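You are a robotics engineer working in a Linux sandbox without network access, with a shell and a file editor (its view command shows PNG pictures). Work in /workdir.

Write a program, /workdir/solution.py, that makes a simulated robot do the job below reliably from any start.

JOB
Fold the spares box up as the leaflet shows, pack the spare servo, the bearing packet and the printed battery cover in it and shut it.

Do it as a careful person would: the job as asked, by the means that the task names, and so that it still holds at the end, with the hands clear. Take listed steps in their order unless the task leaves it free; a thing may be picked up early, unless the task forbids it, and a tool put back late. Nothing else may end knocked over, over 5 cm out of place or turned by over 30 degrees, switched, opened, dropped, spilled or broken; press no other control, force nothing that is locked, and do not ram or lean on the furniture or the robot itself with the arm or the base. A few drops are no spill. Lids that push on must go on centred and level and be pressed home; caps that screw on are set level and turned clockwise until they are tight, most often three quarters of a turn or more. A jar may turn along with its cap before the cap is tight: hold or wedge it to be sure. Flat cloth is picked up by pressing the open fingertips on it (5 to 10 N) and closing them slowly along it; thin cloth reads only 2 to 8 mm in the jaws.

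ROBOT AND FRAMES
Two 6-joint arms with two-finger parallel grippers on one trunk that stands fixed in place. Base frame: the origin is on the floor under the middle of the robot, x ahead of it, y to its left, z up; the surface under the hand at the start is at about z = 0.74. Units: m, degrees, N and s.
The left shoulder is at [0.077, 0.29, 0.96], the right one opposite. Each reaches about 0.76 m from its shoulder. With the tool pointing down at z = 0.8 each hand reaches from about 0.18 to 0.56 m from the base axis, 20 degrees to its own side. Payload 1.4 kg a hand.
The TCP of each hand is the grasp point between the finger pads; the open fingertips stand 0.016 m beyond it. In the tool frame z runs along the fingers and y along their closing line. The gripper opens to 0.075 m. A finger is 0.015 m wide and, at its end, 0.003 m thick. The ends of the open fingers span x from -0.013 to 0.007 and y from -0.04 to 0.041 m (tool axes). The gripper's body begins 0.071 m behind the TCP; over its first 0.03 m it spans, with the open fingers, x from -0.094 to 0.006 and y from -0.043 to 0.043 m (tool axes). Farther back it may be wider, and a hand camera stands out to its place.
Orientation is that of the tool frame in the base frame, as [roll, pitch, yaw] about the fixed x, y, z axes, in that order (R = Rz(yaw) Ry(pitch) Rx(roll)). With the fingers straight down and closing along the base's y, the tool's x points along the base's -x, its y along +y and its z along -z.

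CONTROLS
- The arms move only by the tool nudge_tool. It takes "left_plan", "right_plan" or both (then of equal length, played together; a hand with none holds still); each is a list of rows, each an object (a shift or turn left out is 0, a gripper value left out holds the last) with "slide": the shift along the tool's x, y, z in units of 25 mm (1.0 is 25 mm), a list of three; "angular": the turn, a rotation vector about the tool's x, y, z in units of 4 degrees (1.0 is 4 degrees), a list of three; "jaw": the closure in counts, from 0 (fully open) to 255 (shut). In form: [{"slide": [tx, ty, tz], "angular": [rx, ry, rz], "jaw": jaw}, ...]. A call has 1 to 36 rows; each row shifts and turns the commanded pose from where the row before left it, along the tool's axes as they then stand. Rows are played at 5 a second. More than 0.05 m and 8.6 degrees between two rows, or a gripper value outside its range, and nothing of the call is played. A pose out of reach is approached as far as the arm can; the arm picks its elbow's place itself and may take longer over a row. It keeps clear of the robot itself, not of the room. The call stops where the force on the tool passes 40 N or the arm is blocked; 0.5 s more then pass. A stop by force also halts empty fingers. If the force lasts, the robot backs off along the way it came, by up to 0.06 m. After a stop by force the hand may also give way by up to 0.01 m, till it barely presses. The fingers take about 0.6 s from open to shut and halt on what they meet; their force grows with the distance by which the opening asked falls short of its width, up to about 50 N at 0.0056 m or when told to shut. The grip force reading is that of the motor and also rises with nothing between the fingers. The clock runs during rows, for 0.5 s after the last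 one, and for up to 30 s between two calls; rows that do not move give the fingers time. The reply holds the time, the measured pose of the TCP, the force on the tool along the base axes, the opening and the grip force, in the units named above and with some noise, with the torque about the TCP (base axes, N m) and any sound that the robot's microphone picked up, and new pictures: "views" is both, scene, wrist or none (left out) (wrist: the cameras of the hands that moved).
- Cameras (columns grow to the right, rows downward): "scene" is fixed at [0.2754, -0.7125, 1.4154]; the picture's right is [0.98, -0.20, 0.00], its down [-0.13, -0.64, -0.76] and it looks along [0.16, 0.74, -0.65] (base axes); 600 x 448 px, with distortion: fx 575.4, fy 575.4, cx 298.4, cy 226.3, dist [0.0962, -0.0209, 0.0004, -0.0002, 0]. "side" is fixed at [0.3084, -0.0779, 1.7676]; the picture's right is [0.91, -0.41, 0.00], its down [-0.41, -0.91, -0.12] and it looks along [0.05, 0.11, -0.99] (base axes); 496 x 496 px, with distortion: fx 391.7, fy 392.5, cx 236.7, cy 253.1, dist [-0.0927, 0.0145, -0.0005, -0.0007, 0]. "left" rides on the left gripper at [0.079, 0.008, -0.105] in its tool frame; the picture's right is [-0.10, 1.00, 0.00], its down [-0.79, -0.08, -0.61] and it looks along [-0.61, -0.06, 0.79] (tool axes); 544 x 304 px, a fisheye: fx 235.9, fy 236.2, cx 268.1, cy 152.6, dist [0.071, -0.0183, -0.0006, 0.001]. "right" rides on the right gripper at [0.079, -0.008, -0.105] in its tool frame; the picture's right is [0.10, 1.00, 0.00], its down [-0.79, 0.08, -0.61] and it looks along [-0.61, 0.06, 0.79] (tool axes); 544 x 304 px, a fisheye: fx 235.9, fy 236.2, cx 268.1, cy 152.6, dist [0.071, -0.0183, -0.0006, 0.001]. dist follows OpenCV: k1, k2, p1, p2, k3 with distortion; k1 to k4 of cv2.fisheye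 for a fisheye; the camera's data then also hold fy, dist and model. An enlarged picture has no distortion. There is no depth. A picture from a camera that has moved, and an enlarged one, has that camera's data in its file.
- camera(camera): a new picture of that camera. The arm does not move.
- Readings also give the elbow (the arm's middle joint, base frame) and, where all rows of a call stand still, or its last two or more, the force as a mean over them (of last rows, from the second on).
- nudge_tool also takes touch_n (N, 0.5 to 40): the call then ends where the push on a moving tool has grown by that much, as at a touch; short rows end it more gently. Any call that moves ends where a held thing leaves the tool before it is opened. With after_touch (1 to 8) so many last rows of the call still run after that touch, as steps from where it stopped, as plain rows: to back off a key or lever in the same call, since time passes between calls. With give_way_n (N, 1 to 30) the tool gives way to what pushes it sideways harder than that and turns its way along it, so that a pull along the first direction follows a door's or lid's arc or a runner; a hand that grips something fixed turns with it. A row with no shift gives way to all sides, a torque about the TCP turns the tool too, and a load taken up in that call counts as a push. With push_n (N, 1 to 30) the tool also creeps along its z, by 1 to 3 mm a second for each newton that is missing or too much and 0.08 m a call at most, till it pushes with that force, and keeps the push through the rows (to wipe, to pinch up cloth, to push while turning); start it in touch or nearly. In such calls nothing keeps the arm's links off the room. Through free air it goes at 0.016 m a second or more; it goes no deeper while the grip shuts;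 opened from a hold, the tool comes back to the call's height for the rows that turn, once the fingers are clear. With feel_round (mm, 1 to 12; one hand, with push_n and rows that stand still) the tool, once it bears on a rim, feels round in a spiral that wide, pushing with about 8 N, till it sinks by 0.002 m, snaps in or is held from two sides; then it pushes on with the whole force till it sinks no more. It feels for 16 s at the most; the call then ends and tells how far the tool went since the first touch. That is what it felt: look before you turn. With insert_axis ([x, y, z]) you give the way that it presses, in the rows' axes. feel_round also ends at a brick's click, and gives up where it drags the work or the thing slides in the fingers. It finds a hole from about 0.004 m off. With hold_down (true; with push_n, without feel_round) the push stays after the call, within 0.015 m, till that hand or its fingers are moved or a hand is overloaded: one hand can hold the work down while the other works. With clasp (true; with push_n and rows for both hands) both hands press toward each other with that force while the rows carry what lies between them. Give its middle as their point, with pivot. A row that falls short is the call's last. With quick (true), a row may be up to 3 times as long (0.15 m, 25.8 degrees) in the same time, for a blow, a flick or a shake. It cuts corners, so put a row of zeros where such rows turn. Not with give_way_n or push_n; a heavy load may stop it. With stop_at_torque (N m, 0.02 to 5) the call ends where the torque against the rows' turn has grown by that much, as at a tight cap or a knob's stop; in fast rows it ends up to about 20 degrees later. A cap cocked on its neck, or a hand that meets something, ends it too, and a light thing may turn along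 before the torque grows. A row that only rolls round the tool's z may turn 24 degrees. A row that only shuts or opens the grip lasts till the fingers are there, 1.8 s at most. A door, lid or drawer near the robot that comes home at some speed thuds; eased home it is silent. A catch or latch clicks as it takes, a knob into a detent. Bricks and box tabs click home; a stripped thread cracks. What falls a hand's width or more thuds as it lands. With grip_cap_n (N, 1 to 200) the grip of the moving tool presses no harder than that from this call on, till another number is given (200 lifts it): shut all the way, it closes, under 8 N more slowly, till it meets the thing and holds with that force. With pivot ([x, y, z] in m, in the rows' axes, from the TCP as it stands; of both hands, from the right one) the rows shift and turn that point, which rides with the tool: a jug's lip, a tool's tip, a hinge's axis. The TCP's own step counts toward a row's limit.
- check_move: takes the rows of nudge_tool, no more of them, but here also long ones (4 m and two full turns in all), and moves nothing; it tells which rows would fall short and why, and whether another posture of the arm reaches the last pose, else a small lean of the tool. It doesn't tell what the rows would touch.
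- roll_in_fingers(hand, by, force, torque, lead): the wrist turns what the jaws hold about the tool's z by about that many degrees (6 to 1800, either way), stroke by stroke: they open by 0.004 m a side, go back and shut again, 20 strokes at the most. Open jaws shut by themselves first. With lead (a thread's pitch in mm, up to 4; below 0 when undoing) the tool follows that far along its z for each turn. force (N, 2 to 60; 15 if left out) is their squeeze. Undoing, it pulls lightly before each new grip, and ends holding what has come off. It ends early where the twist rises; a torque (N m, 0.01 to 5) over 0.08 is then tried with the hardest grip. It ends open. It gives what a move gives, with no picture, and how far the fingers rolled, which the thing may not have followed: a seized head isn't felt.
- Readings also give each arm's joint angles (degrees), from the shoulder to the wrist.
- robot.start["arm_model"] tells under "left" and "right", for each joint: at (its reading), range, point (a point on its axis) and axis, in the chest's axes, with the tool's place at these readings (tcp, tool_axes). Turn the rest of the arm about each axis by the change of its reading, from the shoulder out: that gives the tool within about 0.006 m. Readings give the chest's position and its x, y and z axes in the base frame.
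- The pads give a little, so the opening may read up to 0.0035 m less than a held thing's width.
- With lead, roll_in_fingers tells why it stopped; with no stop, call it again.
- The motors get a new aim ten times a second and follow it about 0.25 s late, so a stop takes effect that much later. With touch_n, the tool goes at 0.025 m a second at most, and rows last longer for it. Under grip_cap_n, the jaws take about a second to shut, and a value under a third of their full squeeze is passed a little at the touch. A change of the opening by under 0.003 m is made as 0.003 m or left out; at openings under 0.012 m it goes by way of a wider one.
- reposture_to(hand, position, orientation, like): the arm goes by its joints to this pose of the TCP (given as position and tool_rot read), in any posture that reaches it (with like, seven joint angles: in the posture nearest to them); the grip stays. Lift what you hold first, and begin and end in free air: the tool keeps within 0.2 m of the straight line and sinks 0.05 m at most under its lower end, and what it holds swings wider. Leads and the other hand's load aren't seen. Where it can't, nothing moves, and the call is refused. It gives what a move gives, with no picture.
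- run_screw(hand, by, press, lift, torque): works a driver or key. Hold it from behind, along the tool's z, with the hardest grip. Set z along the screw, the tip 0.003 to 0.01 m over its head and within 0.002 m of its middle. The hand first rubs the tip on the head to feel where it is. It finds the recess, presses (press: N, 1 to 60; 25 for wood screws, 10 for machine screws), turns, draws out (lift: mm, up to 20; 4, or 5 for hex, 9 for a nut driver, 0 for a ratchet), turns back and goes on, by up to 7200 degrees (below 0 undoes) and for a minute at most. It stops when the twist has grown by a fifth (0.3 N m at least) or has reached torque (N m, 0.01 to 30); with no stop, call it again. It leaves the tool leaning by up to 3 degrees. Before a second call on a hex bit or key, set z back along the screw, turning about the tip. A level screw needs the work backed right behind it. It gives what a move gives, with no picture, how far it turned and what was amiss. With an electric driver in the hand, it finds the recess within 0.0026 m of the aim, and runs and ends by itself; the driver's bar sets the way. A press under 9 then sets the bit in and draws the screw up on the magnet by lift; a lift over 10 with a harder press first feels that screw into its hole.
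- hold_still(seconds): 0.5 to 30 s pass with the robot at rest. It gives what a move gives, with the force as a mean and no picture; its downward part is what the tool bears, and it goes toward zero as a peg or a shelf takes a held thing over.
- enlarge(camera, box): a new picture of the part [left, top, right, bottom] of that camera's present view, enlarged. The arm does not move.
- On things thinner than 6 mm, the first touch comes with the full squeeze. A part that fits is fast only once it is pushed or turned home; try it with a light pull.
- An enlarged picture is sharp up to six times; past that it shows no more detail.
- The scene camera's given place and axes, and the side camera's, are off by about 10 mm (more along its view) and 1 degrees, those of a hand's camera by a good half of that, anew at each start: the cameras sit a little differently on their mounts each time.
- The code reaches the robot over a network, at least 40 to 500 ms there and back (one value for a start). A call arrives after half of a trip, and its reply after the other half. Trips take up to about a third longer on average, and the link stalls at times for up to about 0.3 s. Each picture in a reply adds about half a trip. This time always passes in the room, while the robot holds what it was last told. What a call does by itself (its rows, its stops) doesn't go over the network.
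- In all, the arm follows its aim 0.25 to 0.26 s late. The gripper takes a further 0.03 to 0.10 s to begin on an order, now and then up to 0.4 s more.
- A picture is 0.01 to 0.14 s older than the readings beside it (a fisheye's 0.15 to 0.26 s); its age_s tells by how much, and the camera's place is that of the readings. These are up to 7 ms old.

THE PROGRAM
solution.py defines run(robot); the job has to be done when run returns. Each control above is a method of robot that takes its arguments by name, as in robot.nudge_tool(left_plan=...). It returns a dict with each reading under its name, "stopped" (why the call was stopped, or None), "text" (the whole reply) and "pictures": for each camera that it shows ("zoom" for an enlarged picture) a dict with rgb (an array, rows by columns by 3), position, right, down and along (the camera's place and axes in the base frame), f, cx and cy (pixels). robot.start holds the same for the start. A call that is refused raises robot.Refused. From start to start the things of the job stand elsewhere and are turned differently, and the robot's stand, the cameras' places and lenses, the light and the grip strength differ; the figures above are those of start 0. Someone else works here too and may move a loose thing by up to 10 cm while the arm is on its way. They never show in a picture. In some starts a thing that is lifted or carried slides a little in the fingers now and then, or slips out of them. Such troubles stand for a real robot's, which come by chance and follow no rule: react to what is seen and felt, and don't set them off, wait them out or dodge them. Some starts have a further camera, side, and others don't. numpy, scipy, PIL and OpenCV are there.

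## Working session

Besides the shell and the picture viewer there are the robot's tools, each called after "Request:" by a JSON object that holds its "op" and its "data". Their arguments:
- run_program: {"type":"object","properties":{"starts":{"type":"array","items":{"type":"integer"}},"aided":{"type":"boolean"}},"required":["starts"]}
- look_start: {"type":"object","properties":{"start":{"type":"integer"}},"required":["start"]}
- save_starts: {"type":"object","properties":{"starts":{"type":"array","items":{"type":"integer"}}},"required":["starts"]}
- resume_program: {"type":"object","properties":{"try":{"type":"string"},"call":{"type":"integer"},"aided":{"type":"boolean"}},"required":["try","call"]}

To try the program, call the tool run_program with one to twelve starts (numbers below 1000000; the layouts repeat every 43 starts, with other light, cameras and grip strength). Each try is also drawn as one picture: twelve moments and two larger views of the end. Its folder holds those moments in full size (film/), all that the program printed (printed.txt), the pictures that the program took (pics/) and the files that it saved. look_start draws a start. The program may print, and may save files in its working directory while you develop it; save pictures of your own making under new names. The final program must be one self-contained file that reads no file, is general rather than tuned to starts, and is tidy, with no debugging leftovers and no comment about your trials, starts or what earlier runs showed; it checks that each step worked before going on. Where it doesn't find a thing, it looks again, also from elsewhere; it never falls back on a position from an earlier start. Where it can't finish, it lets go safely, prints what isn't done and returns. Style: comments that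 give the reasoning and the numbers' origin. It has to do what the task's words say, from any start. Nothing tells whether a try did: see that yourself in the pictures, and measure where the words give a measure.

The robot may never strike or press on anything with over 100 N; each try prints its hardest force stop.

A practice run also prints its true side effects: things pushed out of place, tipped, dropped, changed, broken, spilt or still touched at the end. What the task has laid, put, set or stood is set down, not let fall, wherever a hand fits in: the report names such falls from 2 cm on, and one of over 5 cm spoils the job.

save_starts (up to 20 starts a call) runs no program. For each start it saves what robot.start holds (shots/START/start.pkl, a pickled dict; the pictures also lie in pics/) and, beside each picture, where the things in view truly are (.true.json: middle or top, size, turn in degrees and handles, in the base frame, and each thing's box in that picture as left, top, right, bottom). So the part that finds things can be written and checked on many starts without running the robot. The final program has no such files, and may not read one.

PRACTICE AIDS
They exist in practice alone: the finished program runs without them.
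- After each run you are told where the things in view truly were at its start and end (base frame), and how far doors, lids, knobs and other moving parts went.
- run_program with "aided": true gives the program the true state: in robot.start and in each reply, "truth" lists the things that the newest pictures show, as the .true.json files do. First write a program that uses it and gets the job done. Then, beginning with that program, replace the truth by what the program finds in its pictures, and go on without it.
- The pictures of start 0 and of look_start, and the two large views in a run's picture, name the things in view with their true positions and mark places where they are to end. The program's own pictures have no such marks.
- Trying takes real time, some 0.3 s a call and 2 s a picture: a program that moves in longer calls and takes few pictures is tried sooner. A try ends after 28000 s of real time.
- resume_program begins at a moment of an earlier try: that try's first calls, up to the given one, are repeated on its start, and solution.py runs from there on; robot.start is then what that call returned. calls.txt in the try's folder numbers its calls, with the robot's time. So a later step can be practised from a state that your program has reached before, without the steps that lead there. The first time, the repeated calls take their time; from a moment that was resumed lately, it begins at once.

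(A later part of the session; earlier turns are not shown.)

Request:
{"op": "run_program", "data": {"starts": [136,192,238,288,320,368,396,432,488,528,564,615], "aided": true}}

```text
start 136: the program ran to its end; ended at 103 s after 47 calls; force stops 0; side effects: none; picture: runs/079_start136/film.png
truly, at the start (base frame, m): spares box middle [0.383, 0.081, 0.741], turned -87.0 degrees; spare servo middle [0.199, 0.134, 0.751], turned 96.0 degrees; spares box inside top [0.384, 0.081, 0.742], turned -87.0 degrees; bearing packet middle [0.326, 0.212, 0.751], turned 7.0 degrees; printed battery cover middle [0.272, -0.228, 0.749], turned -99.0 degrees; spares box left side middle [0.378, 0.194, 0.741], turned to -0.0 degrees (shut 90.0, open 0.0); spares box right front ear middle [0.299, -0.035, 0.741], turned to -0.0 degrees (shut 90.0, open 0.0); spares box left front ear middle [0.289, 0.19, 0.741], turned to 0.0 degrees (shut 90.0, open 0.0); spares box right side middle [0.388, -0.032, 0.741], turned to -0.0 degrees (shut 90.0, open 0.0); spares box left back ear middle [0.466, 0.198, 0.741], turned to 0.0 degrees (shut 90.0, open 0.0); spares box front wall middle [0.294, 0.077, 0.741], turned to 0.0 degrees (shut 90.0, open 0.0); spares box wall top middle [0.264, 0.076, 0.741], turned to -0.0 degrees (shut 90.0, open 0.0); white tray middle [0.365, 0.355, 0.758], turned -90.0 degrees; spares box right back ear middle [0.476, -0.027, 0.741], turned to -0.0 degrees (shut 90.0, open 0.0); spares box inner wall middle [0.235, 0.075, 0.741], turned to -0.0 degrees (shut 90.0, open 0.0); spares box back wall middle [0.472, 0.085, 0.741], turned to -0.0 degrees (shut 90.0, open 0.0)
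truly, at the end (base frame, m): spares box middle [0.383, 0.081, 0.741], turned -87.0 degrees; spare servo middle [0.199, 0.134, 0.751], turned 96.0 degrees; spares box inside top [0.384, 0.081, 0.742], turned -87.0 degrees; bearing packet middle [0.326, 0.212, 0.751], turned 7.0 degrees; printed battery cover middle [0.272, -0.228, 0.749], turned -99.0 degrees; spares box inner wall middle [0.235, 0.075, 0.741], turned to -0.0 degrees (shut 90.0, open 0.0); spares box wall top middle [0.264, 0.076, 0.741], turned to -0.0 degrees (shut 90.0, open 0.0); spares box left front ear middle [0.289, 0.19, 0.741], turned to 0.0 degrees (shut 90.0, open 0.0); spares box front wall middle [0.294, 0.077, 0.741], turned to 0.0 degrees (shut 90.0, open 0.0); red plug middle [0.335, -0.312, 0.746], turned -90.0 degrees; orange plug middle [0.245, -0.312, 0.746], turned -90.0 degrees; spares box left side middle [0.378, 0.194, 0.741], turned to -0.0 degrees (shut 90.0, open 0.0); blue plug middle [0.29, -0.432, 0.746], turned -90.0 degrees; spares box right front ear middle [0.299, -0.035, 0.741], turned to -0.0 degrees (shut 90.0, open 0.0); yellow plug middle [0.2, -0.432, 0.746], turned -90.0 degrees; spares box right side middle [0.388, -0.032, 0.741], turned to -0.0 degrees (shut 90.0, open 0.0)
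truly, parts that move: spares box left side turns from 90 (shut) to 0 (open) degrees: -0 at the start, -0 to -0 on the way, -0 at the end; spares box right front ear turns from 90 (shut) to 0 (open) degrees: -0 at the start, -0 to -0 on the way, -0 at the end; spares box left front ear turns from 90 (shut) to 0 (open) degrees: 0 at the start, 0 to 0 on the way, 0 at the end; spares box right side turns from 90 (shut) to 0 (open) degrees: -0 at the start, -0 to -0 on the way, -0 at the end; spares box left back ear turns from 90 (shut) to 0 (open) degrees: 0 at the start, 0 to 0 on the way, 0 at the end; spares box front wall turns from 90 (shut) to 0 (open) degrees: 0 at the start, 0 to 0 on the way, 0 at the end; spares box wall top turns from 90 (shut) to 0 (open) degrees: -0 at the start, -0 to -0 on the way, -0 at the end; spares box right back ear turns from 90 (shut) to 0 (open) degrees: -0 at the start, -0 to -0 on the way, -0 at the end

start 192: the program ran to its end; ended at 1241 s after 454 calls; force stops 0; side effects: none; picture: runs/079_start192/film.png
truly, at the start (base frame, m): spares box middle [0.391, -0.121, 0.741], turned -118.0 degrees; spare servo middle [0.272, 0.094, 0.75], turned -117.0 degrees; spares box inside top [0.392, -0.121, 0.742], turned -118.0 degrees; bearing packet middle [0.427, 0.081, 0.749], turned 174.0 degrees; printed battery cover middle [0.269, -0.317, 0.749], turned -43.0 degrees; red strap reel middle [0.42, 0.44, 0.755], turned -90.0 degrees; black strap reel middle [0.3, 0.45, 0.755], turned -90.0 degrees; spares box right back ear middle [0.415, -0.262, 0.741], turned to 0.0 degrees (shut 90.0, open 0.0); spares box right side middle [0.337, -0.22, 0.741], turned to -0.0 degrees (shut 90.0,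 open 0.0); red plug middle [0.335, -0.412, 0.746], turned -90.0 degrees; spares box right lid wing middle [0.499, -0.296, 0.741], turned to 0.0 degrees (shut 90.0, open 0.0); orange plug middle [0.245, -0.412, 0.746], turned -90.0 degrees; spares box right front ear middle [0.259, -0.177, 0.741], turned to -0.0 degrees (shut 90.0, open 0.0); spares box back wall middle [0.469, -0.163, 0.741], turned to -0.0 degrees (shut 90.0, open 0.0); white tray middle [0.365, 0.255, 0.758], turned -90.0 degrees; spares box lid middle [0.545, -0.204, 0.741], turned to -0.0 degrees (shut 90.0, open 0.0)
truly, at the end (base frame, m): spares box middle [0.379, -0.042, 0.741], turned -91.0 degrees; spare servo middle [0.382, 0.007, 0.752], turned -6.0 degrees; spares box inside top [0.38, -0.042, 0.742], turned -91.0 degrees; bearing packet middle [0.378, -0.042, 0.751], turned -1.0 degrees; printed battery cover middle [0.383, -0.086, 0.751], turned -91.0 degrees; white tray middle [0.365, 0.255, 0.758], turned -90.0 degrees; red plug middle [0.335, -0.412, 0.746], turned -90.0 degrees; orange plug middle [0.245, -0.412, 0.746], turned -90.0 degrees; spares box right side middle [0.377, -0.128, 0.768], turned to 90.0 degrees (shut 90.0, open 0.0); spares box right lid wing middle [0.38, -0.123, 0.772], turned to 95.3 degrees (shut 90.0, open 0.0); spares box right front ear middle [0.318, -0.097, 0.768], turned to 89.6 degrees (shut 90.0, open 0.0); black strap reel middle [0.3, 0.45, 0.755], turned -90.0 degrees; red strap reel middle [0.42, 0.44, 0.755], turned -90.0 degrees; spares box wall top middle [0.319, -0.04, 0.795], turned to 87.8 degrees (shut 90.0, open 0.0); spares box right back ear middle [0.437, -0.1, 0.768], turned to 90.1 degrees (shut 90.0, open 0.0); spares box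 front wall middle [0.317, -0.04, 0.768], turned to 89.5 degrees (shut 90.0, open 0.0)
truly, parts that move: spares box right back ear turns from 90 (shut) to 0 (open) degrees: 0 at the start, -76.5 to 172 on the way, 90.1 at the end; spares box right side turns from 90 (shut) to 0 (open) degrees: -0 at the start, -0 to 163.1 on the way, 90 at the end; spares box right lid wing turns from 90 (shut) to 0 (open) degrees: 0 at the start, 0 to 172 on the way, 95.3 at the end; spares box right front ear turns from 90 (shut) to 0 (open) degrees: -0 at the start, -72.7 to 162.9 on the way, 89.6 at the end; spares box back wall turns from 90 (shut) to 0 (open) degrees: -0 at the start, -2.3 to 90.5 on the way, 88 at the end; spares box lid turns from 90 (shut) to 0 (open) degrees: -0 at the start, -0.4 to 95 on the way, 94.9 at the end; spares box wall top turns from 90 (shut) to 0 (open) degrees: -0 at the start, -0 to 99.4 on the way, 87.8 at the end; spares box front wall turns from 90 (shut) to 0 (open) degrees: -0 at the start, -0.2 to 90.4 on the way, 89.5 at the end

start 238: the program ran to its end; ended at 1115 s after 467 calls; force stops 0; side effects: none; picture: runs/079_start238/film.png
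truly, at the start (base frame, m): spares box middle [0.382, -0.026, 0.741], turned -65.0 degrees; spare servo middle [0.281, 0.134, 0.75], turned 25.0 degrees; spares box inside top [0.383, -0.026, 0.742], turned -65.0 degrees; bearing packet middle [0.198, 0.117, 0.749], turned 123.0 degrees; printed battery cover middle [0.407, -0.254, 0.749], turned 100.0 degrees; spares box right front ear middle [0.348, -0.166, 0.741], turned to -0.0 degrees (shut 90.0, open 0.0); spares box wall top middle [0.274, -0.076, 0.741], turned to -0.0 degrees (shut 90.0, open 0.0); spares box front wall middle [0.301, -0.064, 0.741], turned to -0.0 degrees (shut 90.0, open 0.0); spares box inner wall middle [0.248, -0.088, 0.741], turned to -0.0 degrees (shut 90.0, open 0.0); spares box right side middle [0.429, -0.129, 0.741], turned to -0.0 degrees (shut 90.0, open 0.0); spares box left side middle [0.335, 0.076, 0.741], turned to -0.0 degrees (shut 90.0, open 0.0); spares box left front ear middle [0.254, 0.039, 0.741], turned to -0.0 degrees (shut 90.0, open 0.0); spares box left back ear middle [0.416, 0.113, 0.741], turned to 0.0 degrees (shut 90.0, open 0.0); spares box right back ear middle [0.51, -0.092, 0.741], turned to 0.0 degrees (shut 90.0, open 0.0); spares box back wall middle [0.463, 0.011, 0.741], turned to -0.0 degrees (shut 90.0, open 0.0); red plug middle [0.335, -0.362, 0.746], turned -90.0 degrees
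truly, at the end (base frame, m): spares box middle [0.387, 0.0, 0.741], turned -88.0 degrees; spare servo middle [0.386, 0.049, 0.752], turned 1.0 degrees; spares box inside top [0.389, 0.0, 0.742], turned -88.0 degrees; bearing packet middle [0.391, 0.004, 0.751], turned -178.0 degrees; printed battery cover middle [0.395, -0.048, 0.751], turned 93.0 degrees; white tray middle [0.365, 0.305, 0.758], turned -90.0 degrees; red plug middle [0.335, -0.362, 0.746], turned -90.0 degrees; orange plug middle [0.245, -0.362, 0.746], turned -90.0 degrees; spares box right side middle [0.391, -0.085, 0.768], turned to 90.7 degrees (shut 90.0, open 0.0); spares box right lid wing middle [0.393, -0.08, 0.774], turned to 94.4 degrees (shut 90.0, open 0.0); spares box right front ear middle [0.33, -0.058, 0.767], turned to 89.6 degrees (shut 90.0, open 0.0); spares box left side middle [0.384, 0.086, 0.768], turned to 91.2 degrees (shut 90.0, open 0.0); spares box left lid wing middle [0.387, 0.081, 0.774], turned to 94.7 degrees (shut 90.0, open 0.0); black strap reel middle [0.3, 0.5, 0.755], turned -90.0 degrees; spares box left front ear middle [0.325, 0.054, 0.767], turned to 89.6 degrees (shut 90.0, open 0.0); blue plug middle [0.29, -0.482, 0.746], turned -90.0 degrees
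truly, parts that move: spares box right front ear turns from 90 (shut) to 0 (open) degrees: -0 at the start, -72.2 to 163.3 on the way, 89.6 at the end; spares box wall top turns from 90 (shut) to 0 (open) degrees: -0 at the start, -0 to 100.6 on the way, 87.3 at the end; spares box front wall turns from 90 (shut) to 0 (open) degrees: -0 at the start, -0.1 to 90.5 on the way, 89.5 at the end; spares box inner wall turns from 90 (shut) to 0 (open) degrees: -0 at the start, -0 to 108 on the way, 91.9 at the end; spares box right side turns from 90 (shut) to 0 (open) degrees: -0 at the start, -0 to 163 on the way, 90.7 at the end; spares box left side turns from 90 (shut) to 0 (open) degrees: -0 at the start, -0 to 163 on the way, 91.2 at the end; spares box left front ear turns from 90 (shut) to 0 (open) degrees: -0 at the start, -72.1 to 164 on the way, 89.6 at the end; spares box left back ear turns from 90 (shut) to 0 (open) degrees: 0 at the start, -75.1 to 172.1 on the way, 89.8 at the end

start 288: the program ran to its end; ended at 1101 s after 422 calls; force stops 0; side effects: none; picture: runs/079_start288/film.png
truly, at the start (base frame, m): spares box middle [0.364, -0.091, 0.741], turned -93.0 degrees; spare servo middle [0.229, 0.113, 0.75], turned -180.0 degrees; spares box inside top [0.366, -0.091, 0.742], turned -93.0 degrees; bearing packet middle [0.379, 0.147, 0.749], turned -104.0 degrees; printed battery cover middle [0.254, -0.275, 0.749], turned 64.0 degrees; spares box right front ear middle [0.271, -0.2, 0.741], turned to -0.0 degrees (shut 90.0, open 0.0); spares box right side middle [0.36, -0.204, 0.741], turned to -0.0 degrees (shut 90.0, open 0.0); spares box front wall middle [0.275, -0.087, 0.741], turned to -0.0 degrees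 (shut 90.0, open 0.0); spares box left front ear middle [0.28, 0.025, 0.741], turned to -0.0 degrees (shut 90.0, open 0.0); spares box wall top middle [0.246, -0.086, 0.741], turned to -0.0 degrees (shut 90.0, open 0.0); spares box left side middle [0.369, 0.022, 0.741], turned to -0.0 degrees (shut 90.0, open 0.0); spares box inner wall middle [0.217, -0.085, 0.741], turned to -0.0 degrees (shut 90.0, open 0.0); spares box right back ear middle [0.448, -0.208, 0.741], turned to 0.0 degrees (shut 90.0, open 0.0); spares box left back ear middle [0.458, 0.018, 0.741], turned to 0.0 degrees (shut 90.0, open 0.0); spares box back wall middle [0.454, -0.095, 0.741], turned to -0.0 degrees (shut 90.0, open 0.0); white tray middle [0.365, 0.305, 0.758], turned -90.0 degrees
truly, at the end (base frame, m): spares box middle [0.395, -0.001, 0.741], turned -92.0 degrees; spare servo middle [0.402, 0.048, 0.752], turned 176.0 degrees; spares box inside top [0.396, -0.001, 0.742], turned -92.0 degrees; bearing packet middle [0.396, 0.001, 0.751], turned -2.0 degrees; printed battery cover middle [0.397, -0.047, 0.751], turned 86.0 degrees; white tray middle [0.365, 0.305, 0.758], turned -90.0 degrees; red plug middle [0.335, -0.362, 0.746], turned -90.0 degrees; orange plug middle [0.245, -0.362, 0.746], turned -90.0 degrees; spares box right side middle [0.391, -0.087, 0.768], turned to 90.4 degrees (shut 90.0, open 0.0); spares box right lid wing middle [0.395, -0.082, 0.772], turned to 95.5 degrees (shut 90.0, open 0.0); spares box right front ear middle [0.333, -0.055, 0.768], turned to 89.6 degrees (shut 90.0, open 0.0); spares box left side middle [0.399, 0.084, 0.768], turned to 91.2 degrees (shut 90.0, open 0.0); spares box left lid wing middle [0.402, 0.08, 0.772], turned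 to 93.0 degrees (shut 90.0, open 0.0); spares box left front ear middle [0.338, 0.058, 0.767], turned to 89.6 degrees (shut 90.0, open 0.0); black strap reel middle [0.3, 0.5, 0.755], turned -90.0 degrees; blue plug middle [0.29, -0.482, 0.746], turned -90.0 degrees
truly, parts that move: spares box right front ear turns from 90 (shut) to 0 (open) degrees: -0 at the start, -71.6 to 161.9 on the way, 89.6 at the end; spares box right side turns from 90 (shut) to 0 (open) degrees: -0 at the start, -0 to 162.8 on the way, 90.4 at the end; spares box front wall turns from 90 (shut) to 0 (open) degrees: -0 at the start, -0 to 90.4 on the way, 89.5 at the end; spares box left front ear turns from 90 (shut) to 0 (open) degrees: -0 at the start, -63.5 to 163.2 on the way, 89.6 at the end; spares box wall top turns from 90 (shut) to 0 (open) degrees: -0 at the start, -0 to 88.5 on the way, 87 at the end; spares box left side turns from 90 (shut) to 0 (open) degrees: -0 at the start, -0 to 160.7 on the way, 91.2 at the end; spares box inner wall turns from 90 (shut) to 0 (open) degrees: -0 at the start, -0 to 108.1 on the way, 92.3 at the end; spares box right back ear turns from 90 (shut) to 0 (open) degrees: 0 at the start, -73 to 172.1 on the way, 89.6 at the end

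start 320: the program ran to its end; ended at 1088 s after 489 calls; force stops 0; side effects: none; picture: runs/079_start320/film.png
truly, at the start (base frame, m): spares box middle [0.408, -0.087, 0.741], turned -66.0 degrees; spare servo middle [0.241, 0.122, 0.75], turned 26.0 degrees; spares box inside top [0.409, -0.086, 0.742], turned -66.0 degrees; bearing packet middle [0.507, 0.135, 0.749], turned 111.0 degrees; printed battery cover middle [0.393, -0.267, 0.75], turned 41.0 degrees; spares box wall top middle [0.3, -0.136, 0.741], turned to 0.0 degrees (shut 90.0, open 0.0); spares box inner wall middle [0.274, -0.148, 0.741], turned to 0.0 degrees (shut 90.0, open 0.0); spares box front wall middle [0.327, -0.124, 0.741], turned to -0.0 degrees (shut 90.0, open 0.0); spares box left front ear middle [0.281, -0.021, 0.741], turned to -0.0 degrees (shut 90.0, open 0.0); spares box right front ear middle [0.374, -0.226, 0.741], turned to -0.0 degrees (shut 90.0, open 0.0); spares box left side middle [0.362, 0.016, 0.741], turned to -0.0 degrees (shut 90.0, open 0.0); spares box right side middle [0.455, -0.19, 0.741], turned to -0.0 degrees (shut 90.0, open 0.0); spares box left back ear middle [0.442, 0.053, 0.741], turned to 0.0 degrees (shut 90.0, open 0.0); orange plug middle [0.295, -0.362, 0.746], turned -90.0 degrees; spares box back wall middle [0.49, -0.05, 0.741], turned to -0.0 degrees (shut 90.0, open 0.0); red plug middle [0.385, -0.362, 0.746], turned -90.0 degrees
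truly, at the end (base frame, m): spares box middle [0.378, 0.013, 0.741], turned -91.0 degrees; spare servo middle [0.382, 0.065, 0.752], turned -3.0 degrees; spares box inside top [0.38, 0.013, 0.742], turned -91.0 degrees; bearing packet middle [0.38, 0.015, 0.751], turned 180.0 degrees; printed battery cover middle [0.381, -0.032, 0.751], turned 89.0 degrees; orange plug middle [0.295, -0.362, 0.746], turned -90.0 degrees; white tray middle [0.415, 0.305, 0.758], turned -90.0 degrees; red plug middle [0.385, -0.362, 0.746], turned -90.0 degrees; spares box left side middle [0.38, 0.099, 0.768], turned to 91.3 degrees (shut 90.0, open 0.0); spares box left lid wing middle [0.383, 0.094, 0.772], turned to 94.3 degrees (shut 90.0, open 0.0); spares box left front ear middle [0.319, 0.07, 0.767], turned to 89.6 degrees (shut 90.0, open 0.0); spares box right side middle [0.377, -0.073, 0.768], turned to 89.9 degrees (shut 90.0, open 0.0); spares box right lid wing middle [0.381, -0.068, 0.772], turned to 94.8 degrees (shut 90.0, open 0.0); yellow plug middle [0.25, -0.482, 0.746], turned -90.0 degrees; blue plug middle [0.34, -0.482, 0.746], turned -90.0 degrees; spares box wall top middle [0.318, 0.014, 0.795], turned to 87.2 degrees (shut 90.0, open 0.0)
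truly, parts that move: spares box wall top turns from 90 (shut) to 0 (open) degrees: 0 at the start, 0 to 98.9 on the way, 87.2 at the end; spares box inner wall turns from 90 (shut) to 0 (open) degrees: 0 at the start, 0 to 108.3 on the way, 92 at the end; spares box front wall turns from 90 (shut) to 0 (open) degrees: -0 at the start, -0 to 90.4 on the way, 89.5 at the end; spares box left front ear turns from 90 (shut) to 0 (open) degrees: -0 at the start, -72.3 to 164.2 on the way, 89.6 at the end; spares box right front ear turns from 90 (shut) to 0 (open) degrees: -0 at the start, -72.7 to 163.3 on the way, 89.6 at the end; spares box left side turns from 90 (shut) to 0 (open) degrees: -0 at the start, -0 to 163 on the way, 91.3 at the end; spares box right side turns from 90 (shut) to 0 (open) degrees: -0 at the start, -0 to 163.1 on the way, 89.9 at the end; spares box left back ear turns from 90 (shut) to 0 (open) degrees: 0 at the start, -75.6 to 172.1 on the way, 89.8 at the end

start 368: the program ran to its end; ended at 1153 s after 472 calls; force stops 0; side effects: none; picture: runs/079_start368/film.png
truly, at the start (base frame, m): spares box middle [0.413, -0.096, 0.741], turned -111.0 degrees; spare servo middle [0.367, 0.107, 0.75], turned -90.0 degrees; spares box inside top [0.415, -0.096, 0.742], turned -111.0 degrees; bearing packet middle [0.454, 0.102, 0.749], turned -85.0 degrees; printed battery cover middle [0.27, -0.334, 0.749], turned -34.0 degrees; spares box right front ear middle [0.29, -0.169, 0.741], turned to -0.0 degrees (shut 90.0, open 0.0); spares box inner wall middle [0.276, -0.042, 0.741], turned to -0.0 degrees (shut 90.0, open 0.0); spares box left front ear middle [0.371, 0.041, 0.741], turned to -0.0 degrees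 (shut 90.0, open 0.0); spares box right side middle [0.372, -0.201, 0.741], turned to -0.0 degrees (shut 90.0, open 0.0); spares box wall top middle [0.303, -0.053, 0.741], turned to -0.0 degrees (shut 90.0, open 0.0); spares box front wall middle [0.33, -0.064, 0.741], turned to -0.0 degrees (shut 90.0, open 0.0); spares box right back ear middle [0.455, -0.233, 0.741], turned to 0.0 degrees (shut 90.0, open 0.0); spares box left side middle [0.454, 0.009, 0.741], turned to -0.0 degrees (shut 90.0, open 0.0); spares box back wall middle [0.497, -0.128, 0.741], turned to -0.0 degrees (shut 90.0, open 0.0); white tray middle [0.415, 0.255, 0.758], turned -90.0 degrees; orange plug middle [0.295, -0.412, 0.746], turned -90.0 degrees
truly, at the end (base frame, m): spares box middle [0.384, -0.041, 0.741], turned -92.0 degrees; spare servo middle [0.39, 0.01, 0.752], turned -4.0 degrees; spares box inside top [0.385, -0.041, 0.742], turned -92.0 degrees; bearing packet middle [0.386, -0.041, 0.751], turned -2.0 degrees; printed battery cover middle [0.39, -0.089, 0.751], turned -91.0 degrees; white tray middle [0.415, 0.255, 0.758], turned -90.0 degrees; orange plug middle [0.295, -0.412, 0.746], turned -90.0 degrees; spares box right side middle [0.381, -0.127, 0.768], turned to 90.6 degrees (shut 90.0, open 0.0); spares box right lid wing middle [0.385, -0.122, 0.772], turned to 95.0 degrees (shut 90.0, open 0.0); spares box right front ear middle [0.322, -0.096, 0.767], turned to 89.6 degrees (shut 90.0, open 0.0); red plug middle [0.385, -0.412, 0.746], turned -90.0 degrees; black strap reel middle [0.35, 0.45, 0.755], turned -90.0 degrees; spares box wall top middle [0.324, -0.039, 0.795], turned to 88.1 degrees (shut 90.0, open 0.0); spares box right back ear middle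 [0.442, -0.1, 0.767], turned to 89.5 degrees (shut 90.0, open 0.0); spares box front wall middle [0.322, -0.039, 0.768], turned to 89.5 degrees (shut 90.0, open 0.0); spares box inner wall middle [0.327, -0.039, 0.769], turned to 91.2 degrees (shut 90.0, open 0.0)
truly, parts that move: spares box right front ear turns from 90 (shut) to 0 (open) degrees: -0 at the start, -73.4 to 161.1 on the way, 89.6 at the end; spares box inner wall turns from 90 (shut) to 0 (open) degrees: -0 at the start, -0 to 109 on the way, 91.2 at the end; spares box left front ear turns from 90 (shut) to 0 (open) degrees: -0 at the start, -70.5 to 163.5 on the way, 89.6 at the end; spares box right side turns from 90 (shut) to 0 (open) degrees: -0 at the start, -0 to 163.3 on the way, 90.6 at the end; spares box wall top turns from 90 (shut) to 0 (open) degrees: -0 at the start, -0 to 100.5 on the way, 88.1 at the end; spares box front wall turns from 90 (shut) to 0 (open) degrees: -0 at the start, -0.1 to 90.5 on the way, 89.5 at the end; spares box right back ear turns from 90 (shut) to 0 (open) degrees: 0 at the start, -77.5 to 172 on the way, 89.5 at the end; spares box left side turns from 90 (shut) to 0 (open) degrees: -0 at the start, -0 to 162.7 on the way, 91.2 at the end

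start 396: the program ran to its end; ended at 1124 s after 485 calls; force stops 0; side effects: none; picture: runs/079_start396/film.png
truly, at the start (base frame, m): spares box middle [0.466, 0.041, 0.741], turned -115.0 degrees; spare servo middle [0.406, 0.229, 0.751], turned -3.0 degrees; spares box inside top [0.467, 0.041, 0.742], turned -115.0 degrees; bearing packet middle [0.695, 0.123, 0.749], turned -173.0 degrees; printed battery cover middle [0.487, -0.18, 0.749], turned 62.0 degrees; spares box right front ear middle [0.338, -0.023, 0.741], turned to -0.0 degrees (shut 90.0, open 0.0); spares box right side middle [0.418, -0.061, 0.741], turned to -0.0 degrees (shut 90.0, open 0.0); spares box left front ear middle [0.433, 0.181, 0.741], turned to -0.0 degrees (shut 90.0, open 0.0); spares box inner wall middle [0.332, 0.104, 0.741], turned to -0.0 degrees (shut 90.0, open 0.0); spares box wall top middle [0.359, 0.091, 0.741], turned to -0.0 degrees (shut 90.0, open 0.0); spares box front wall middle [0.385, 0.079, 0.741], turned to -0.0 degrees (shut 90.0, open 0.0); spares box left side middle [0.514, 0.144, 0.741], turned to -0.0 degrees (shut 90.0, open 0.0); spares box right back ear middle [0.499, -0.098, 0.741], turned to 0.0 degrees (shut 90.0, open 0.0); orange plug middle [0.395, -0.262, 0.746], turned -90.0 degrees; spares box back wall middle [0.547, 0.004, 0.741], turned to -0.0 degrees (shut 90.0, open 0.0); white tray middle [0.515, 0.405, 0.758], turned -90.0 degrees
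truly, at the end (base frame, m): spares box middle [0.385, 0.005, 0.741], turned -88.0 degrees; spare servo middle [0.389, 0.053, 0.752], turned 2.0 degrees; spares box inside top [0.386, 0.005, 0.742], turned -88.0 degrees; bearing packet middle [0.39, 0.007, 0.751], turned -177.0 degrees; printed battery cover middle [0.391, -0.04, 0.751], turned 92.0 degrees; orange plug middle [0.395, -0.262, 0.746], turned -90.0 degrees; yellow plug middle [0.35, -0.382, 0.746], turned -90.0 degrees; blue plug middle [0.44, -0.382, 0.746], turned -90.0 degrees; spares box left side middle [0.383, 0.09, 0.768], turned to 91.3 degrees (shut 90.0, open 0.0); spares box left lid wing middle [0.386, 0.086, 0.772], turned to 94.5 degrees (shut 90.0, open 0.0); red plug middle [0.485, -0.262, 0.746], turned -90.0 degrees; spares box right side middle [0.388, -0.081, 0.768], turned to 90.8 degrees (shut 90.0, open 0.0); spares box right lid wing middle [0.391, -0.076, 0.772], turned to 94.7 degrees (shut 90.0, open 0.0); spares box left front ear middle [0.324, 0.059, 0.767], turned to 89.6 degrees (shut 90.0, open 0.0); spares box wall top middle [0.325, 0.003, 0.795], turned to 87.3 degrees (shut 90.0, open 0.0); spares box left back ear middle [0.443, 0.063, 0.767], turned to 89.6 degrees (shut 90.0, open 0.0)
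truly, parts that move: spares box right front ear turns from 90 (shut) to 0 (open) degrees: -0 at the start, -72.3 to 162.9 on the way, 89.6 at the end; spares box right side turns from 90 (shut) to 0 (open) degrees: -0 at the start, -0 to 163.1 on the way, 90.8 at the end; spares box left front ear turns from 90 (shut) to 0 (open) degrees: -0 at the start, -72.7 to 162.5 on the way, 89.6 at the end; spares box inner wall turns from 90 (shut) to 0 (open) degrees: -0 at the start, -0 to 107.2 on the way, 91.9 at the end; spares box wall top turns from 90 (shut) to 0 (open) degrees: -0 at the start, -0 to 100.3 on the way, 87.3 at the end; spares box front wall turns from 90 (shut) to 0 (open) degrees: -0 at the start, -0.5 to 90.5 on the way, 89.5 at the end; spares box left side turns from 90 (shut) to 0 (open) degrees: -0 at the start, -0 to 163.2 on the way, 91.3 at the end; spares box right back ear turns from 90 (shut) to 0 (open) degrees: 0 at the start, -75.6 to 172.1 on the way, 89.6 at the end

start 432: the program ran to its end; ended at 1042 s after 397 calls; force stops 0; side effects: none; picture: runs/079_start432/film.png
truly, at the start (base frame, m): spares box middle [0.308, 0.034, 0.741], turned -97.0 degrees; spare servo middle [0.231, 0.191, 0.752], turned -51.0 degrees; spares box inside top [0.309, 0.034, 0.742], turned -97.0 degrees; bearing packet middle [0.33, 0.208, 0.749], turned -26.0 degrees; printed battery cover middle [0.316, -0.186, 0.749], turned -123.0 degrees; spares box right side middle [0.295, -0.078, 0.741], turned to 0.0 degrees (shut 90.0, open 0.0); spares box right front ear middle [0.206, -0.067, 0.741], turned to 0.0 degrees (shut 90.0, open 0.0); spares box front wall middle [0.219, 0.045, 0.741], turned to -0.0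 degrees (shut 90.0, open 0.0); spares box wall top middle [0.19, 0.048, 0.741], turned to -0.0 degrees (shut 90.0, open 0.0); spares box right back ear middle [0.383, -0.088, 0.741], turned to -0.0 degrees (shut 90.0, open 0.0); spares box inner wall middle [0.162, 0.052, 0.741], turned to -0.0 degrees (shut 90.0, open 0.0); spares box back wall middle [0.397, 0.024, 0.741], turned to -0.0 degrees (shut 90.0, open 0.0); spares box left side middle [0.321, 0.147, 0.741], turned to -0.0 degrees (shut 90.0, open 0.0); spares box left front ear middle [0.233, 0.157, 0.741], turned to -0.0 degrees (shut 90.0, open 0.0); white tray middle [0.365, 0.355, 0.758], turned -90.0 degrees; spares box left back ear middle [0.409, 0.136, 0.741], turned to 0.0 degrees (shut 90.0, open 0.0)
truly, at the end (base frame, m): spares box middle [0.37, -0.005, 0.741], turned -90.0 degrees; spare servo middle [0.371, 0.038, 0.752], turned -1.0 degrees; bearing packet middle [0.371, -0.007, 0.751], turned -180.0 degrees; printed battery cover middle [0.376, -0.054, 0.751], turned -92.0 degrees; orange plug middle [0.245, -0.312, 0.746], turned -90.0 degrees; red plug middle [0.335, -0.312, 0.746], turned -90.0 degrees; white tray middle [0.365, 0.355, 0.758], turned -90.0 degrees; blue plug middle [0.29, -0.432, 0.746], turned -90.0 degrees; yellow plug middle [0.2, -0.432, 0.746], turned -90.0 degrees; spares box left side middle [0.37, 0.08, 0.768], turned to 91.2 degrees (shut 90.0, open 0.0); spares box left lid wing middle [0.373, 0.075, 0.772], turned to 95.3 degrees (shut 90.0, open 0.0); spares box right side middle [0.37, -0.091, 0.768], turned to 91.3 degrees (shut 90.0, open 0.0); spares box left front ear middle [0.31, 0.051, 0.767], turned to 89.6 degrees (shut 90.0, open 0.0);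 spares box right front ear middle [0.31, -0.061, 0.767], turned to 89.6 degrees (shut 90.0, open 0.0); spares box left back ear middle [0.43, 0.051, 0.767], turned to 90.3 degrees (shut 90.0, open 0.0); spares box wall top middle [0.31, -0.005, 0.795], turned to 87.2 degrees (shut 90.0, open 0.0)
truly, parts that move: spares box right side turns from 90 (shut) to 0 (open) degrees: 0 at the start, 0 to 162.8 on the way, 91.3 at the end; spares box right front ear turns from 90 (shut) to 0 (open) degrees: 0 at the start, -71.4 to 163.1 on the way, 89.6 at the end; spares box front wall turns from 90 (shut) to 0 (open) degrees: -0 at the start, -0.3 to 90.5 on the way, 89.5 at the end; spares box wall top turns from 90 (shut) to 0 (open) degrees: -0 at the start, -0 to 100.9 on the way, 87.2 at the end; spares box right back ear turns from 90 (shut) to 0 (open) degrees: -0 at the start, -71.9 to 172.1 on the way, 90 at the end; spares box inner wall turns from 90 (shut) to 0 (open) degrees: -0 at the start, -0 to 107.3 on the way, 92 at the end; spares box back wall turns from 90 (shut) to 0 (open) degrees: -0 at the start, -1.7 to 90.5 on the way, 87.9 at the end; spares box left side turns from 90 (shut) to 0 (open) degrees: -0 at the start, -0 to 163 on the way, 91.2 at the end

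start 488: the program ran to its end; ended at 988 s after 389 calls; force stops 0; side effects: none; picture: runs/079_start488/film.png
truly, at the start (base frame, m): spares box middle [0.38, -0.007, 0.741], turned -113.0 degrees; spare servo middle [0.264, 0.201, 0.75], turned 165.0 degrees; spares box inside top [0.381, -0.007, 0.742], turned -113.0 degrees; bearing packet middle [0.407, 0.2, 0.749], turned 156.0 degrees; printed battery cover middle [0.3, -0.211, 0.749], turned -62.0 degrees; spares box right side middle [0.336, -0.111, 0.741], turned to -0.0 degrees (shut 90.0, open 0.0); spares box left front ear middle [0.342, 0.132, 0.741], turned to -0.0 degrees (shut 90.0, open 0.0); spares box right front ear middle [0.254, -0.076, 0.741], turned to -0.0 degrees (shut 90.0, open 0.0); spares box left side middle [0.424, 0.098, 0.741], turned to -0.0 degrees (shut 90.0, open 0.0); spares box front wall middle [0.298, 0.028, 0.741], turned to -0.0 degrees (shut 90.0, open 0.0); spares box right back ear middle [0.418, -0.145, 0.741], turned to 0.0 degrees (shut 90.0, open 0.0); spares box wall top middle [0.271, 0.039, 0.741], turned to -0.0 degrees (shut 90.0, open 0.0); spares box back wall middle [0.462, -0.041, 0.741], turned to -0.0 degrees (shut 90.0, open 0.0); spares box inner wall middle [0.244, 0.051, 0.741], turned to -0.0 degrees (shut 90.0, open 0.0); spares box left back ear middle [0.505, 0.063, 0.741], turned to 0.0 degrees (shut 90.0, open 0.0); white tray middle [0.365, 0.355, 0.758], turned -90.0 degrees
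truly, at the end (base frame, m): spares box middle [0.381, 0.009, 0.741], turned -89.0 degrees; spare servo middle [0.388, 0.058, 0.752], turned -178.0 degrees; spares box inside top [0.383, 0.009, 0.742], turned -89.0 degrees; bearing packet middle [0.382, 0.01, 0.751], turned 0.0 degrees; printed battery cover middle [0.385, -0.032, 0.751], turned -90.0 degrees; red plug middle [0.335, -0.312, 0.746], turned -90.0 degrees; orange plug middle [0.245, -0.312, 0.746], turned -90.0 degrees; white tray middle [0.365, 0.355, 0.758], turned -90.0 degrees; blue plug middle [0.29, -0.432, 0.746], turned -90.0 degrees; spares box left side middle [0.381, 0.094, 0.768], turned to 91.2 degrees (shut 90.0, open 0.0); spares box left lid wing middle [0.384, 0.09, 0.772], turned to 94.3 degrees (shut 90.0, open 0.0); yellow plug middle [0.2, -0.432, 0.746], turned -90.0 degrees; spares box left front ear middle [0.321, 0.064, 0.767], turned to 89.6 degrees (shut 90.0, open 0.0); spares box right side middle [0.382, -0.077, 0.768], turned to 90.2 degrees (shut 90.0, open 0.0); spares box right lid wing middle [0.386, -0.072, 0.772], turned to 94.6 degrees (shut 90.0, open 0.0); spares box right front ear middle [0.322, -0.048, 0.768], turned to 89.6 degrees (shut 90.0, open 0.0)
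truly, parts that move: spares box right side turns from 90 (shut) to 0 (open) degrees: -0 at the start, -0 to 163 on the way, 90.2 at the end; spares box left front ear turns from 90 (shut) to 0 (open) degrees: -0 at the start, -72.2 to 163.4 on the way, 89.6 at the end; spares box right front ear turns from 90 (shut) to 0 (open) degrees: -0 at the start, -72.4 to 163.9 on the way, 89.6 at the end; spares box left side turns from 90 (shut) to 0 (open) degrees: -0 at the start, -0 to 163.1 on the way, 91.2 at the end; spares box front wall turns from 90 (shut) to 0 (open) degrees: -0 at the start, -0.2 to 90.4 on the way, 89.5 at the end; spares box right back ear turns from 90 (shut) to 0 (open) degrees: 0 at the start, -75.9 to 172.1 on the way, 89.5 at the end; spares box wall top turns from 90 (shut) to 0 (open) degrees: -0 at the start, -0 to 99 on the way, 87.8 at the end; spares box back wall turns from 90 (shut) to 0 (open) degrees: -0 at the start, -1.8 to 90.5 on the way, 87.9 at the end

start 528: the program ran to its end; ended at 181 s after 87 calls; force stops 0; side effects: none; picture: runs/079_start528/film.png
truly, at the start (base frame, m): spares box middle [0.367, 0.016, 0.741], turned -73.0 degrees; spare servo middle [0.38, 0.191, 0.75], turned 155.0 degrees; spares box inside top [0.368, 0.016, 0.742], turned -73.0 degrees; bearing packet middle [0.488, 0.204, 0.75], turned -39.0 degrees; printed battery cover middle [0.426, -0.181, 0.749], turned 80.0 degrees; spares box right front ear middle [0.315, -0.118, 0.741], turned to -0.0 degrees (shut 90.0, open 0.0); spares box left side middle [0.334, 0.124, 0.741], turned to 0.0 degrees (shut 90.0, open 0.0); spares box left back ear middle [0.418, 0.15, 0.741], turned to 0.0 degrees (shut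 90.0, open 0.0); spares box right side middle [0.4, -0.092, 0.741], turned to -0.0 degrees (shut 90.0, open 0.0); spares box front wall middle [0.281, -0.01, 0.741], turned to -0.0 degrees (shut 90.0, open 0.0); spares box wall top middle [0.253, -0.019, 0.741], turned to -0.0 degrees (shut 90.0, open 0.0); spares box left front ear middle [0.249, 0.098, 0.741], turned to -0.0 degrees (shut 90.0, open 0.0); spares box inner wall middle [0.226, -0.027, 0.741], turned to -0.0 degrees (shut 90.0, open 0.0); spares box left lid wing middle [0.507, 0.166, 0.741], turned to -0.0 degrees (shut 90.0, open 0.0); spares box back wall middle [0.452, 0.042, 0.741], turned to -0.0 degrees (shut 90.0, open 0.0); spares box right back ear middle [0.485, -0.066, 0.741], turned to 0.0 degrees (shut 90.0, open 0.0)
truly, at the end (base frame, m): spares box middle [0.377, -0.004, 0.741], turned -69.0 degrees; spare servo middle [0.405, 0.081, 0.752], turned -178.0 degrees; spares box inside top [0.378, -0.003, 0.742], turned -69.0 degrees; bearing packet middle [0.486, 0.194, 0.75], turned -40.0 degrees; printed battery cover middle [0.44, -0.226, 0.749], turned 93.0 degrees; spares box left back ear middle [0.42, 0.133, 0.741], turned to 0.0 degrees (shut 90.0, open 0.0); spares box back wall middle [0.46, 0.028, 0.741], turned to 0.0 degrees (shut 90.0, open 0.0); spares box left side middle [0.337, 0.102, 0.741], turned to 0.0 degrees (shut 90.0, open 0.0); red plug middle [0.335, -0.312, 0.746], turned -90.0 degrees; spares box left lid wing middle [0.507, 0.155, 0.741], turned to -0.0 degrees (shut 90.0, open 0.0); orange plug middle [0.245, -0.312, 0.746], turned -90.0 degrees; spares box lid middle [0.54, 0.058, 0.741], turned to -0.0 degrees (shut 90.0, open 0.0); spares box left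 front ear middle [0.254, 0.07, 0.741], turned to 0.0 degrees (shut 90.0, open 0.0); spares box right front ear middle [0.333, -0.141, 0.741], turned to 0.0 degrees (shut 90.0, open 0.0); spares box front wall middle [0.293, -0.035, 0.741], turned to 0.0 degrees (shut 90.0, open 0.0); spares box right back ear middle [0.499, -0.078, 0.741], turned to 0.0 degrees (shut 90.0, open 0.0)
truly, parts that move: spares box right front ear turns from 90 (shut) to 0 (open) degrees: -0 at the start, -0 to -0 on the way, 0 at the end; spares box left side turns from 90 (shut) to 0 (open) degrees: 0 at the start, 0 to 0 on the way, 0 at the end; spares box left back ear turns from 90 (shut) to 0 (open) degrees: 0 at the start, 0 to 0 on the way, 0 at the end; spares box right side turns from 90 (shut) to 0 (open) degrees: -0 at the start, -0 to -0 on the way, 0 at the end; spares box front wall turns from 90 (shut) to 0 (open) degrees: -0 at the start, -0 to -0 on the way, 0 at the end; spares box wall top turns from 90 (shut) to 0 (open) degrees: -0 at the start, -0 to -0 on the way, 0 at the end; spares box left front ear turns from 90 (shut) to 0 (open) degrees: -0 at the start, -0 to -0 on the way, 0 at the end; spares box inner wall turns from 90 (shut) to 0 (open) degrees: -0 at the start, -0 to -0 on the way, 0 at the end

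start 564: the program ran to its end; ended at 1255 s after 441 calls; force stops 0; side effects: none; picture: runs/079_start564/film.png
truly, at the start (base frame, m): spares box middle [0.477, -0.084, 0.741], turned -96.0 degrees; spare servo middle [0.356, 0.074, 0.75], turned -107.0 degrees; spares box inside top [0.478, -0.085, 0.742], turned -96.0 degrees; bearing packet middle [0.542, 0.099, 0.749], turned -104.0 degrees; printed battery cover middle [0.466, -0.293, 0.749], turned -123.0 degrees; spares box left front ear middle [0.401, 0.037, 0.741], turned to -0.0 degrees (shut 90.0, open 0.0); spares box inner wall middle [0.33, -0.068, 0.741], turned to -0.0 degrees (shut 90.0, open 0.0); spares box right front ear middle [0.376, -0.187, 0.741], turned to -0.0 degrees (shut 90.0, open 0.0); spares box wall top middle [0.359, -0.071, 0.741], turned to -0.0 degrees (shut 90.0, open 0.0); spares box front wall middle [0.388, -0.075, 0.741], turned to -0.0 degrees (shut 90.0, open 0.0); spares box left side middle [0.49, 0.028, 0.741], turned to -0.0 degrees (shut 90.0, open 0.0); spares box right side middle [0.465, -0.197, 0.741], turned to -0.0 degrees (shut 90.0, open 0.0); white tray middle [0.515, 0.255, 0.758], turned -90.0 degrees; spares box left back ear middle [0.577, 0.018, 0.741], turned to 0.0 degrees (shut 90.0, open 0.0); spares box right back ear middle [0.553, -0.206, 0.741], turned to 0.0 degrees (shut 90.0, open 0.0); spares box back wall middle [0.566, -0.094, 0.741], turned to -0.0 degrees (shut 90.0, open 0.0)
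truly, at the end (base frame, m): spares box middle [0.394, -0.053, 0.741], turned -94.0 degrees; spare servo middle [0.401, -0.002, 0.752], turned -6.0 degrees; spares box inside top [0.395, -0.053, 0.742], turned -94.0 degrees; bearing packet middle [0.394, -0.052, 0.751], turned -3.0 degrees; printed battery cover middle [0.395, -0.1, 0.751], turned -94.0 degrees; spares box right side middle [0.388, -0.138, 0.768], turned to 90.9 degrees (shut 90.0, open 0.0); spares box right lid wing middle [0.392, -0.133, 0.772], turned to 95.2 degrees (shut 90.0, open 0.0); orange plug middle [0.395, -0.412, 0.746], turned -90.0 degrees; spares box wall top middle [0.334, -0.048, 0.795], turned to 86.5 degrees (shut 90.0, open 0.0); white tray middle [0.515, 0.255, 0.758], turned -90.0 degrees; spares box right back ear middle [0.45, -0.113, 0.767], turned to 89.6 degrees (shut 90.0, open 0.0); spares box front wall middle [0.332, -0.048, 0.768], turned to 89.5 degrees (shut 90.0, open 0.0); spares box inner wall middle [0.337, -0.049, 0.769], turned to 92.7 degrees (shut 90.0, open 0.0); spares box lid flap middle [0.34, -0.049, 0.766], turned to 84.8 degrees (shut 90.0, open 0.0); spares box lid middle [0.399, -0.053, 0.792], turned to 95.1 degrees (shut 90.0, open 0.0); black strap reel middle [0.45, 0.45, 0.755], turned -90.0 degrees
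truly, parts that move: spares box left front ear turns from 90 (shut) to 0 (open) degrees: -0 at the start, -64.7 to 163.2 on the way, 89.6 at the end; spares box inner wall turns from 90 (shut) to 0 (open) degrees: -0 at the start, -0 to 108 on the way, 92.7 at the end; spares box right front ear turns from 90 (shut) to 0 (open) degrees: -0 at the start, -71.1 to 162.3 on the way, 89.6 at the end; spares box wall top turns from 90 (shut) to 0 (open) degrees: -0 at the start, -0 to 96.1 on the way, 86.5 at the end; spares box front wall turns from 90 (shut) to 0 (open) degrees: -0 at the start, -0.4 to 90.5 on the way, 89.5 at the end; spares box left side turns from 90 (shut) to 0 (open) degrees: -0 at the start, -0 to 161 on the way, 91.2 at the end; spares box right side turns from 90 (shut) to 0 (open) degrees: -0 at the start, -0 to 162.5 on the way, 90.9 at the end; spares box left back ear turns from 90 (shut) to 0 (open) degrees: 0 at the start, -64.6 to 172.1 on the way, 89.6 at the end

start 615: the program ran to its end; ended at 1022 s after 416 calls; force stops 0; side effects: none; picture: runs/079_start615/film.png
truly, at the start (base frame, m): spares box middle [0.373, -0.063, 0.741], turned -122.0 degrees; spare servo middle [0.27, 0.148, 0.75], turned 41.0 degrees; spares box inside top [0.374, -0.063, 0.742], turned -122.0 degrees; bearing packet middle [0.512, 0.093, 0.749], turned -178.0 degrees; printed battery cover middle [0.311, -0.278, 0.749], turned 148.0 degrees; spares box right side middle [0.313, -0.159, 0.741], turned to -0.0 degrees (shut 90.0, open 0.0); spares box right back ear middle [0.388, -0.205, 0.741], turned to 0.0 degrees (shut 90.0, open 0.0); spares box back wall middle [0.448, -0.11, 0.741], turned to -0.0 degrees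 (shut 90.0, open 0.0); spares box right front ear middle [0.238, -0.111, 0.741], turned to -0.0 degrees (shut 90.0, open 0.0); spares box right lid wing middle [0.47, -0.244, 0.741], turned to 0.0 degrees (shut 90.0, open 0.0); black strap reel middle [0.35, 0.5, 0.755], turned -90.0 degrees; spares box lid middle [0.521, -0.155, 0.741], turned to -0.0 degrees (shut 90.0, open 0.0); spares box front wall middle [0.297, -0.015, 0.741], turned to -0.0 degrees (shut 90.0, open 0.0); spares box wall top middle [0.272, 0.0, 0.741], turned to -0.0 degrees (shut 90.0, open 0.0); red plug middle [0.385, -0.362, 0.746], turned -90.0 degrees; orange plug middle [0.295, -0.362, 0.746], turned -90.0 degrees
truly, at the end (base frame, m): spares box middle [0.383, 0.013, 0.741], turned -91.0 degrees; spare servo middle [0.385, 0.064, 0.752], turned -1.0 degrees; spares box inside top [0.384, 0.013, 0.742], turned -91.0 degrees; bearing packet middle [0.381, 0.016, 0.751], turned 178.0 degrees; printed battery cover middle [0.389, -0.031, 0.751], turned 90.0 degrees; orange plug middle [0.295, -0.362, 0.746], turned -90.0 degrees; red plug middle [0.385, -0.362, 0.746], turned -90.0 degrees; white tray middle [0.415, 0.305, 0.758], turned -90.0 degrees; spares box left side middle [0.385, 0.099, 0.768], turned to 91.0 degrees (shut 90.0, open 0.0); spares box left lid wing middle [0.388, 0.094, 0.772], turned to 94.6 degrees (shut 90.0, open 0.0); spares box left front ear middle [0.324, 0.071, 0.767], turned to 89.6 degrees (shut 90.0, open 0.0); spares box right side middle [0.381, -0.073, 0.768], turned to 90.1 degrees (shut 90.0, open 0.0); spares box right front ear middle [0.322, -0.042, 0.768], turned to 89.6 degrees (shut 90.0, open 0.0); blue plug middle [0.34, -0.482, 0.746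], turned -90.0 degrees; yellow plug middle [0.25, -0.482, 0.746], turned -90.0 degrees; black strap reel middle [0.35, 0.5, 0.755], turned -90.0 degrees
truly, parts that move: spares box right side turns from 90 (shut) to 0 (open) degrees: -0 at the start, -0 to 163 on the way, 90.1 at the end; spares box right back ear turns from 90 (shut) to 0 (open) degrees: 0 at the start, -75.5 to 172.1 on the way, 89.5 at the end; spares box back wall turns from 90 (shut) to 0 (open) degrees: -0 at the start, -1.7 to 90.5 on the way, 87.9 at the end; spares box right front ear turns from 90 (shut) to 0 (open) degrees: -0 at the start, -72.3 to 163.6 on the way, 89.6 at the end; spares box right lid wing turns from 90 (shut) to 0 (open) degrees: 0 at the start, 0 to 172 on the way, 94.6 at the end; spares box lid turns from 90 (shut) to 0 (open) degrees: -0 at the start, -0.3 to 95.1 on the way, 95.1 at the end; spares box front wall turns from 90 (shut) to 0 (open) degrees: -0 at the start, -0 to 90.4 on the way, 89.5 at the end; spares box wall top turns from 90 (shut) to 0 (open) degrees: -0 at the start, -0 to 99.9 on the way, 86.7 at the end
```

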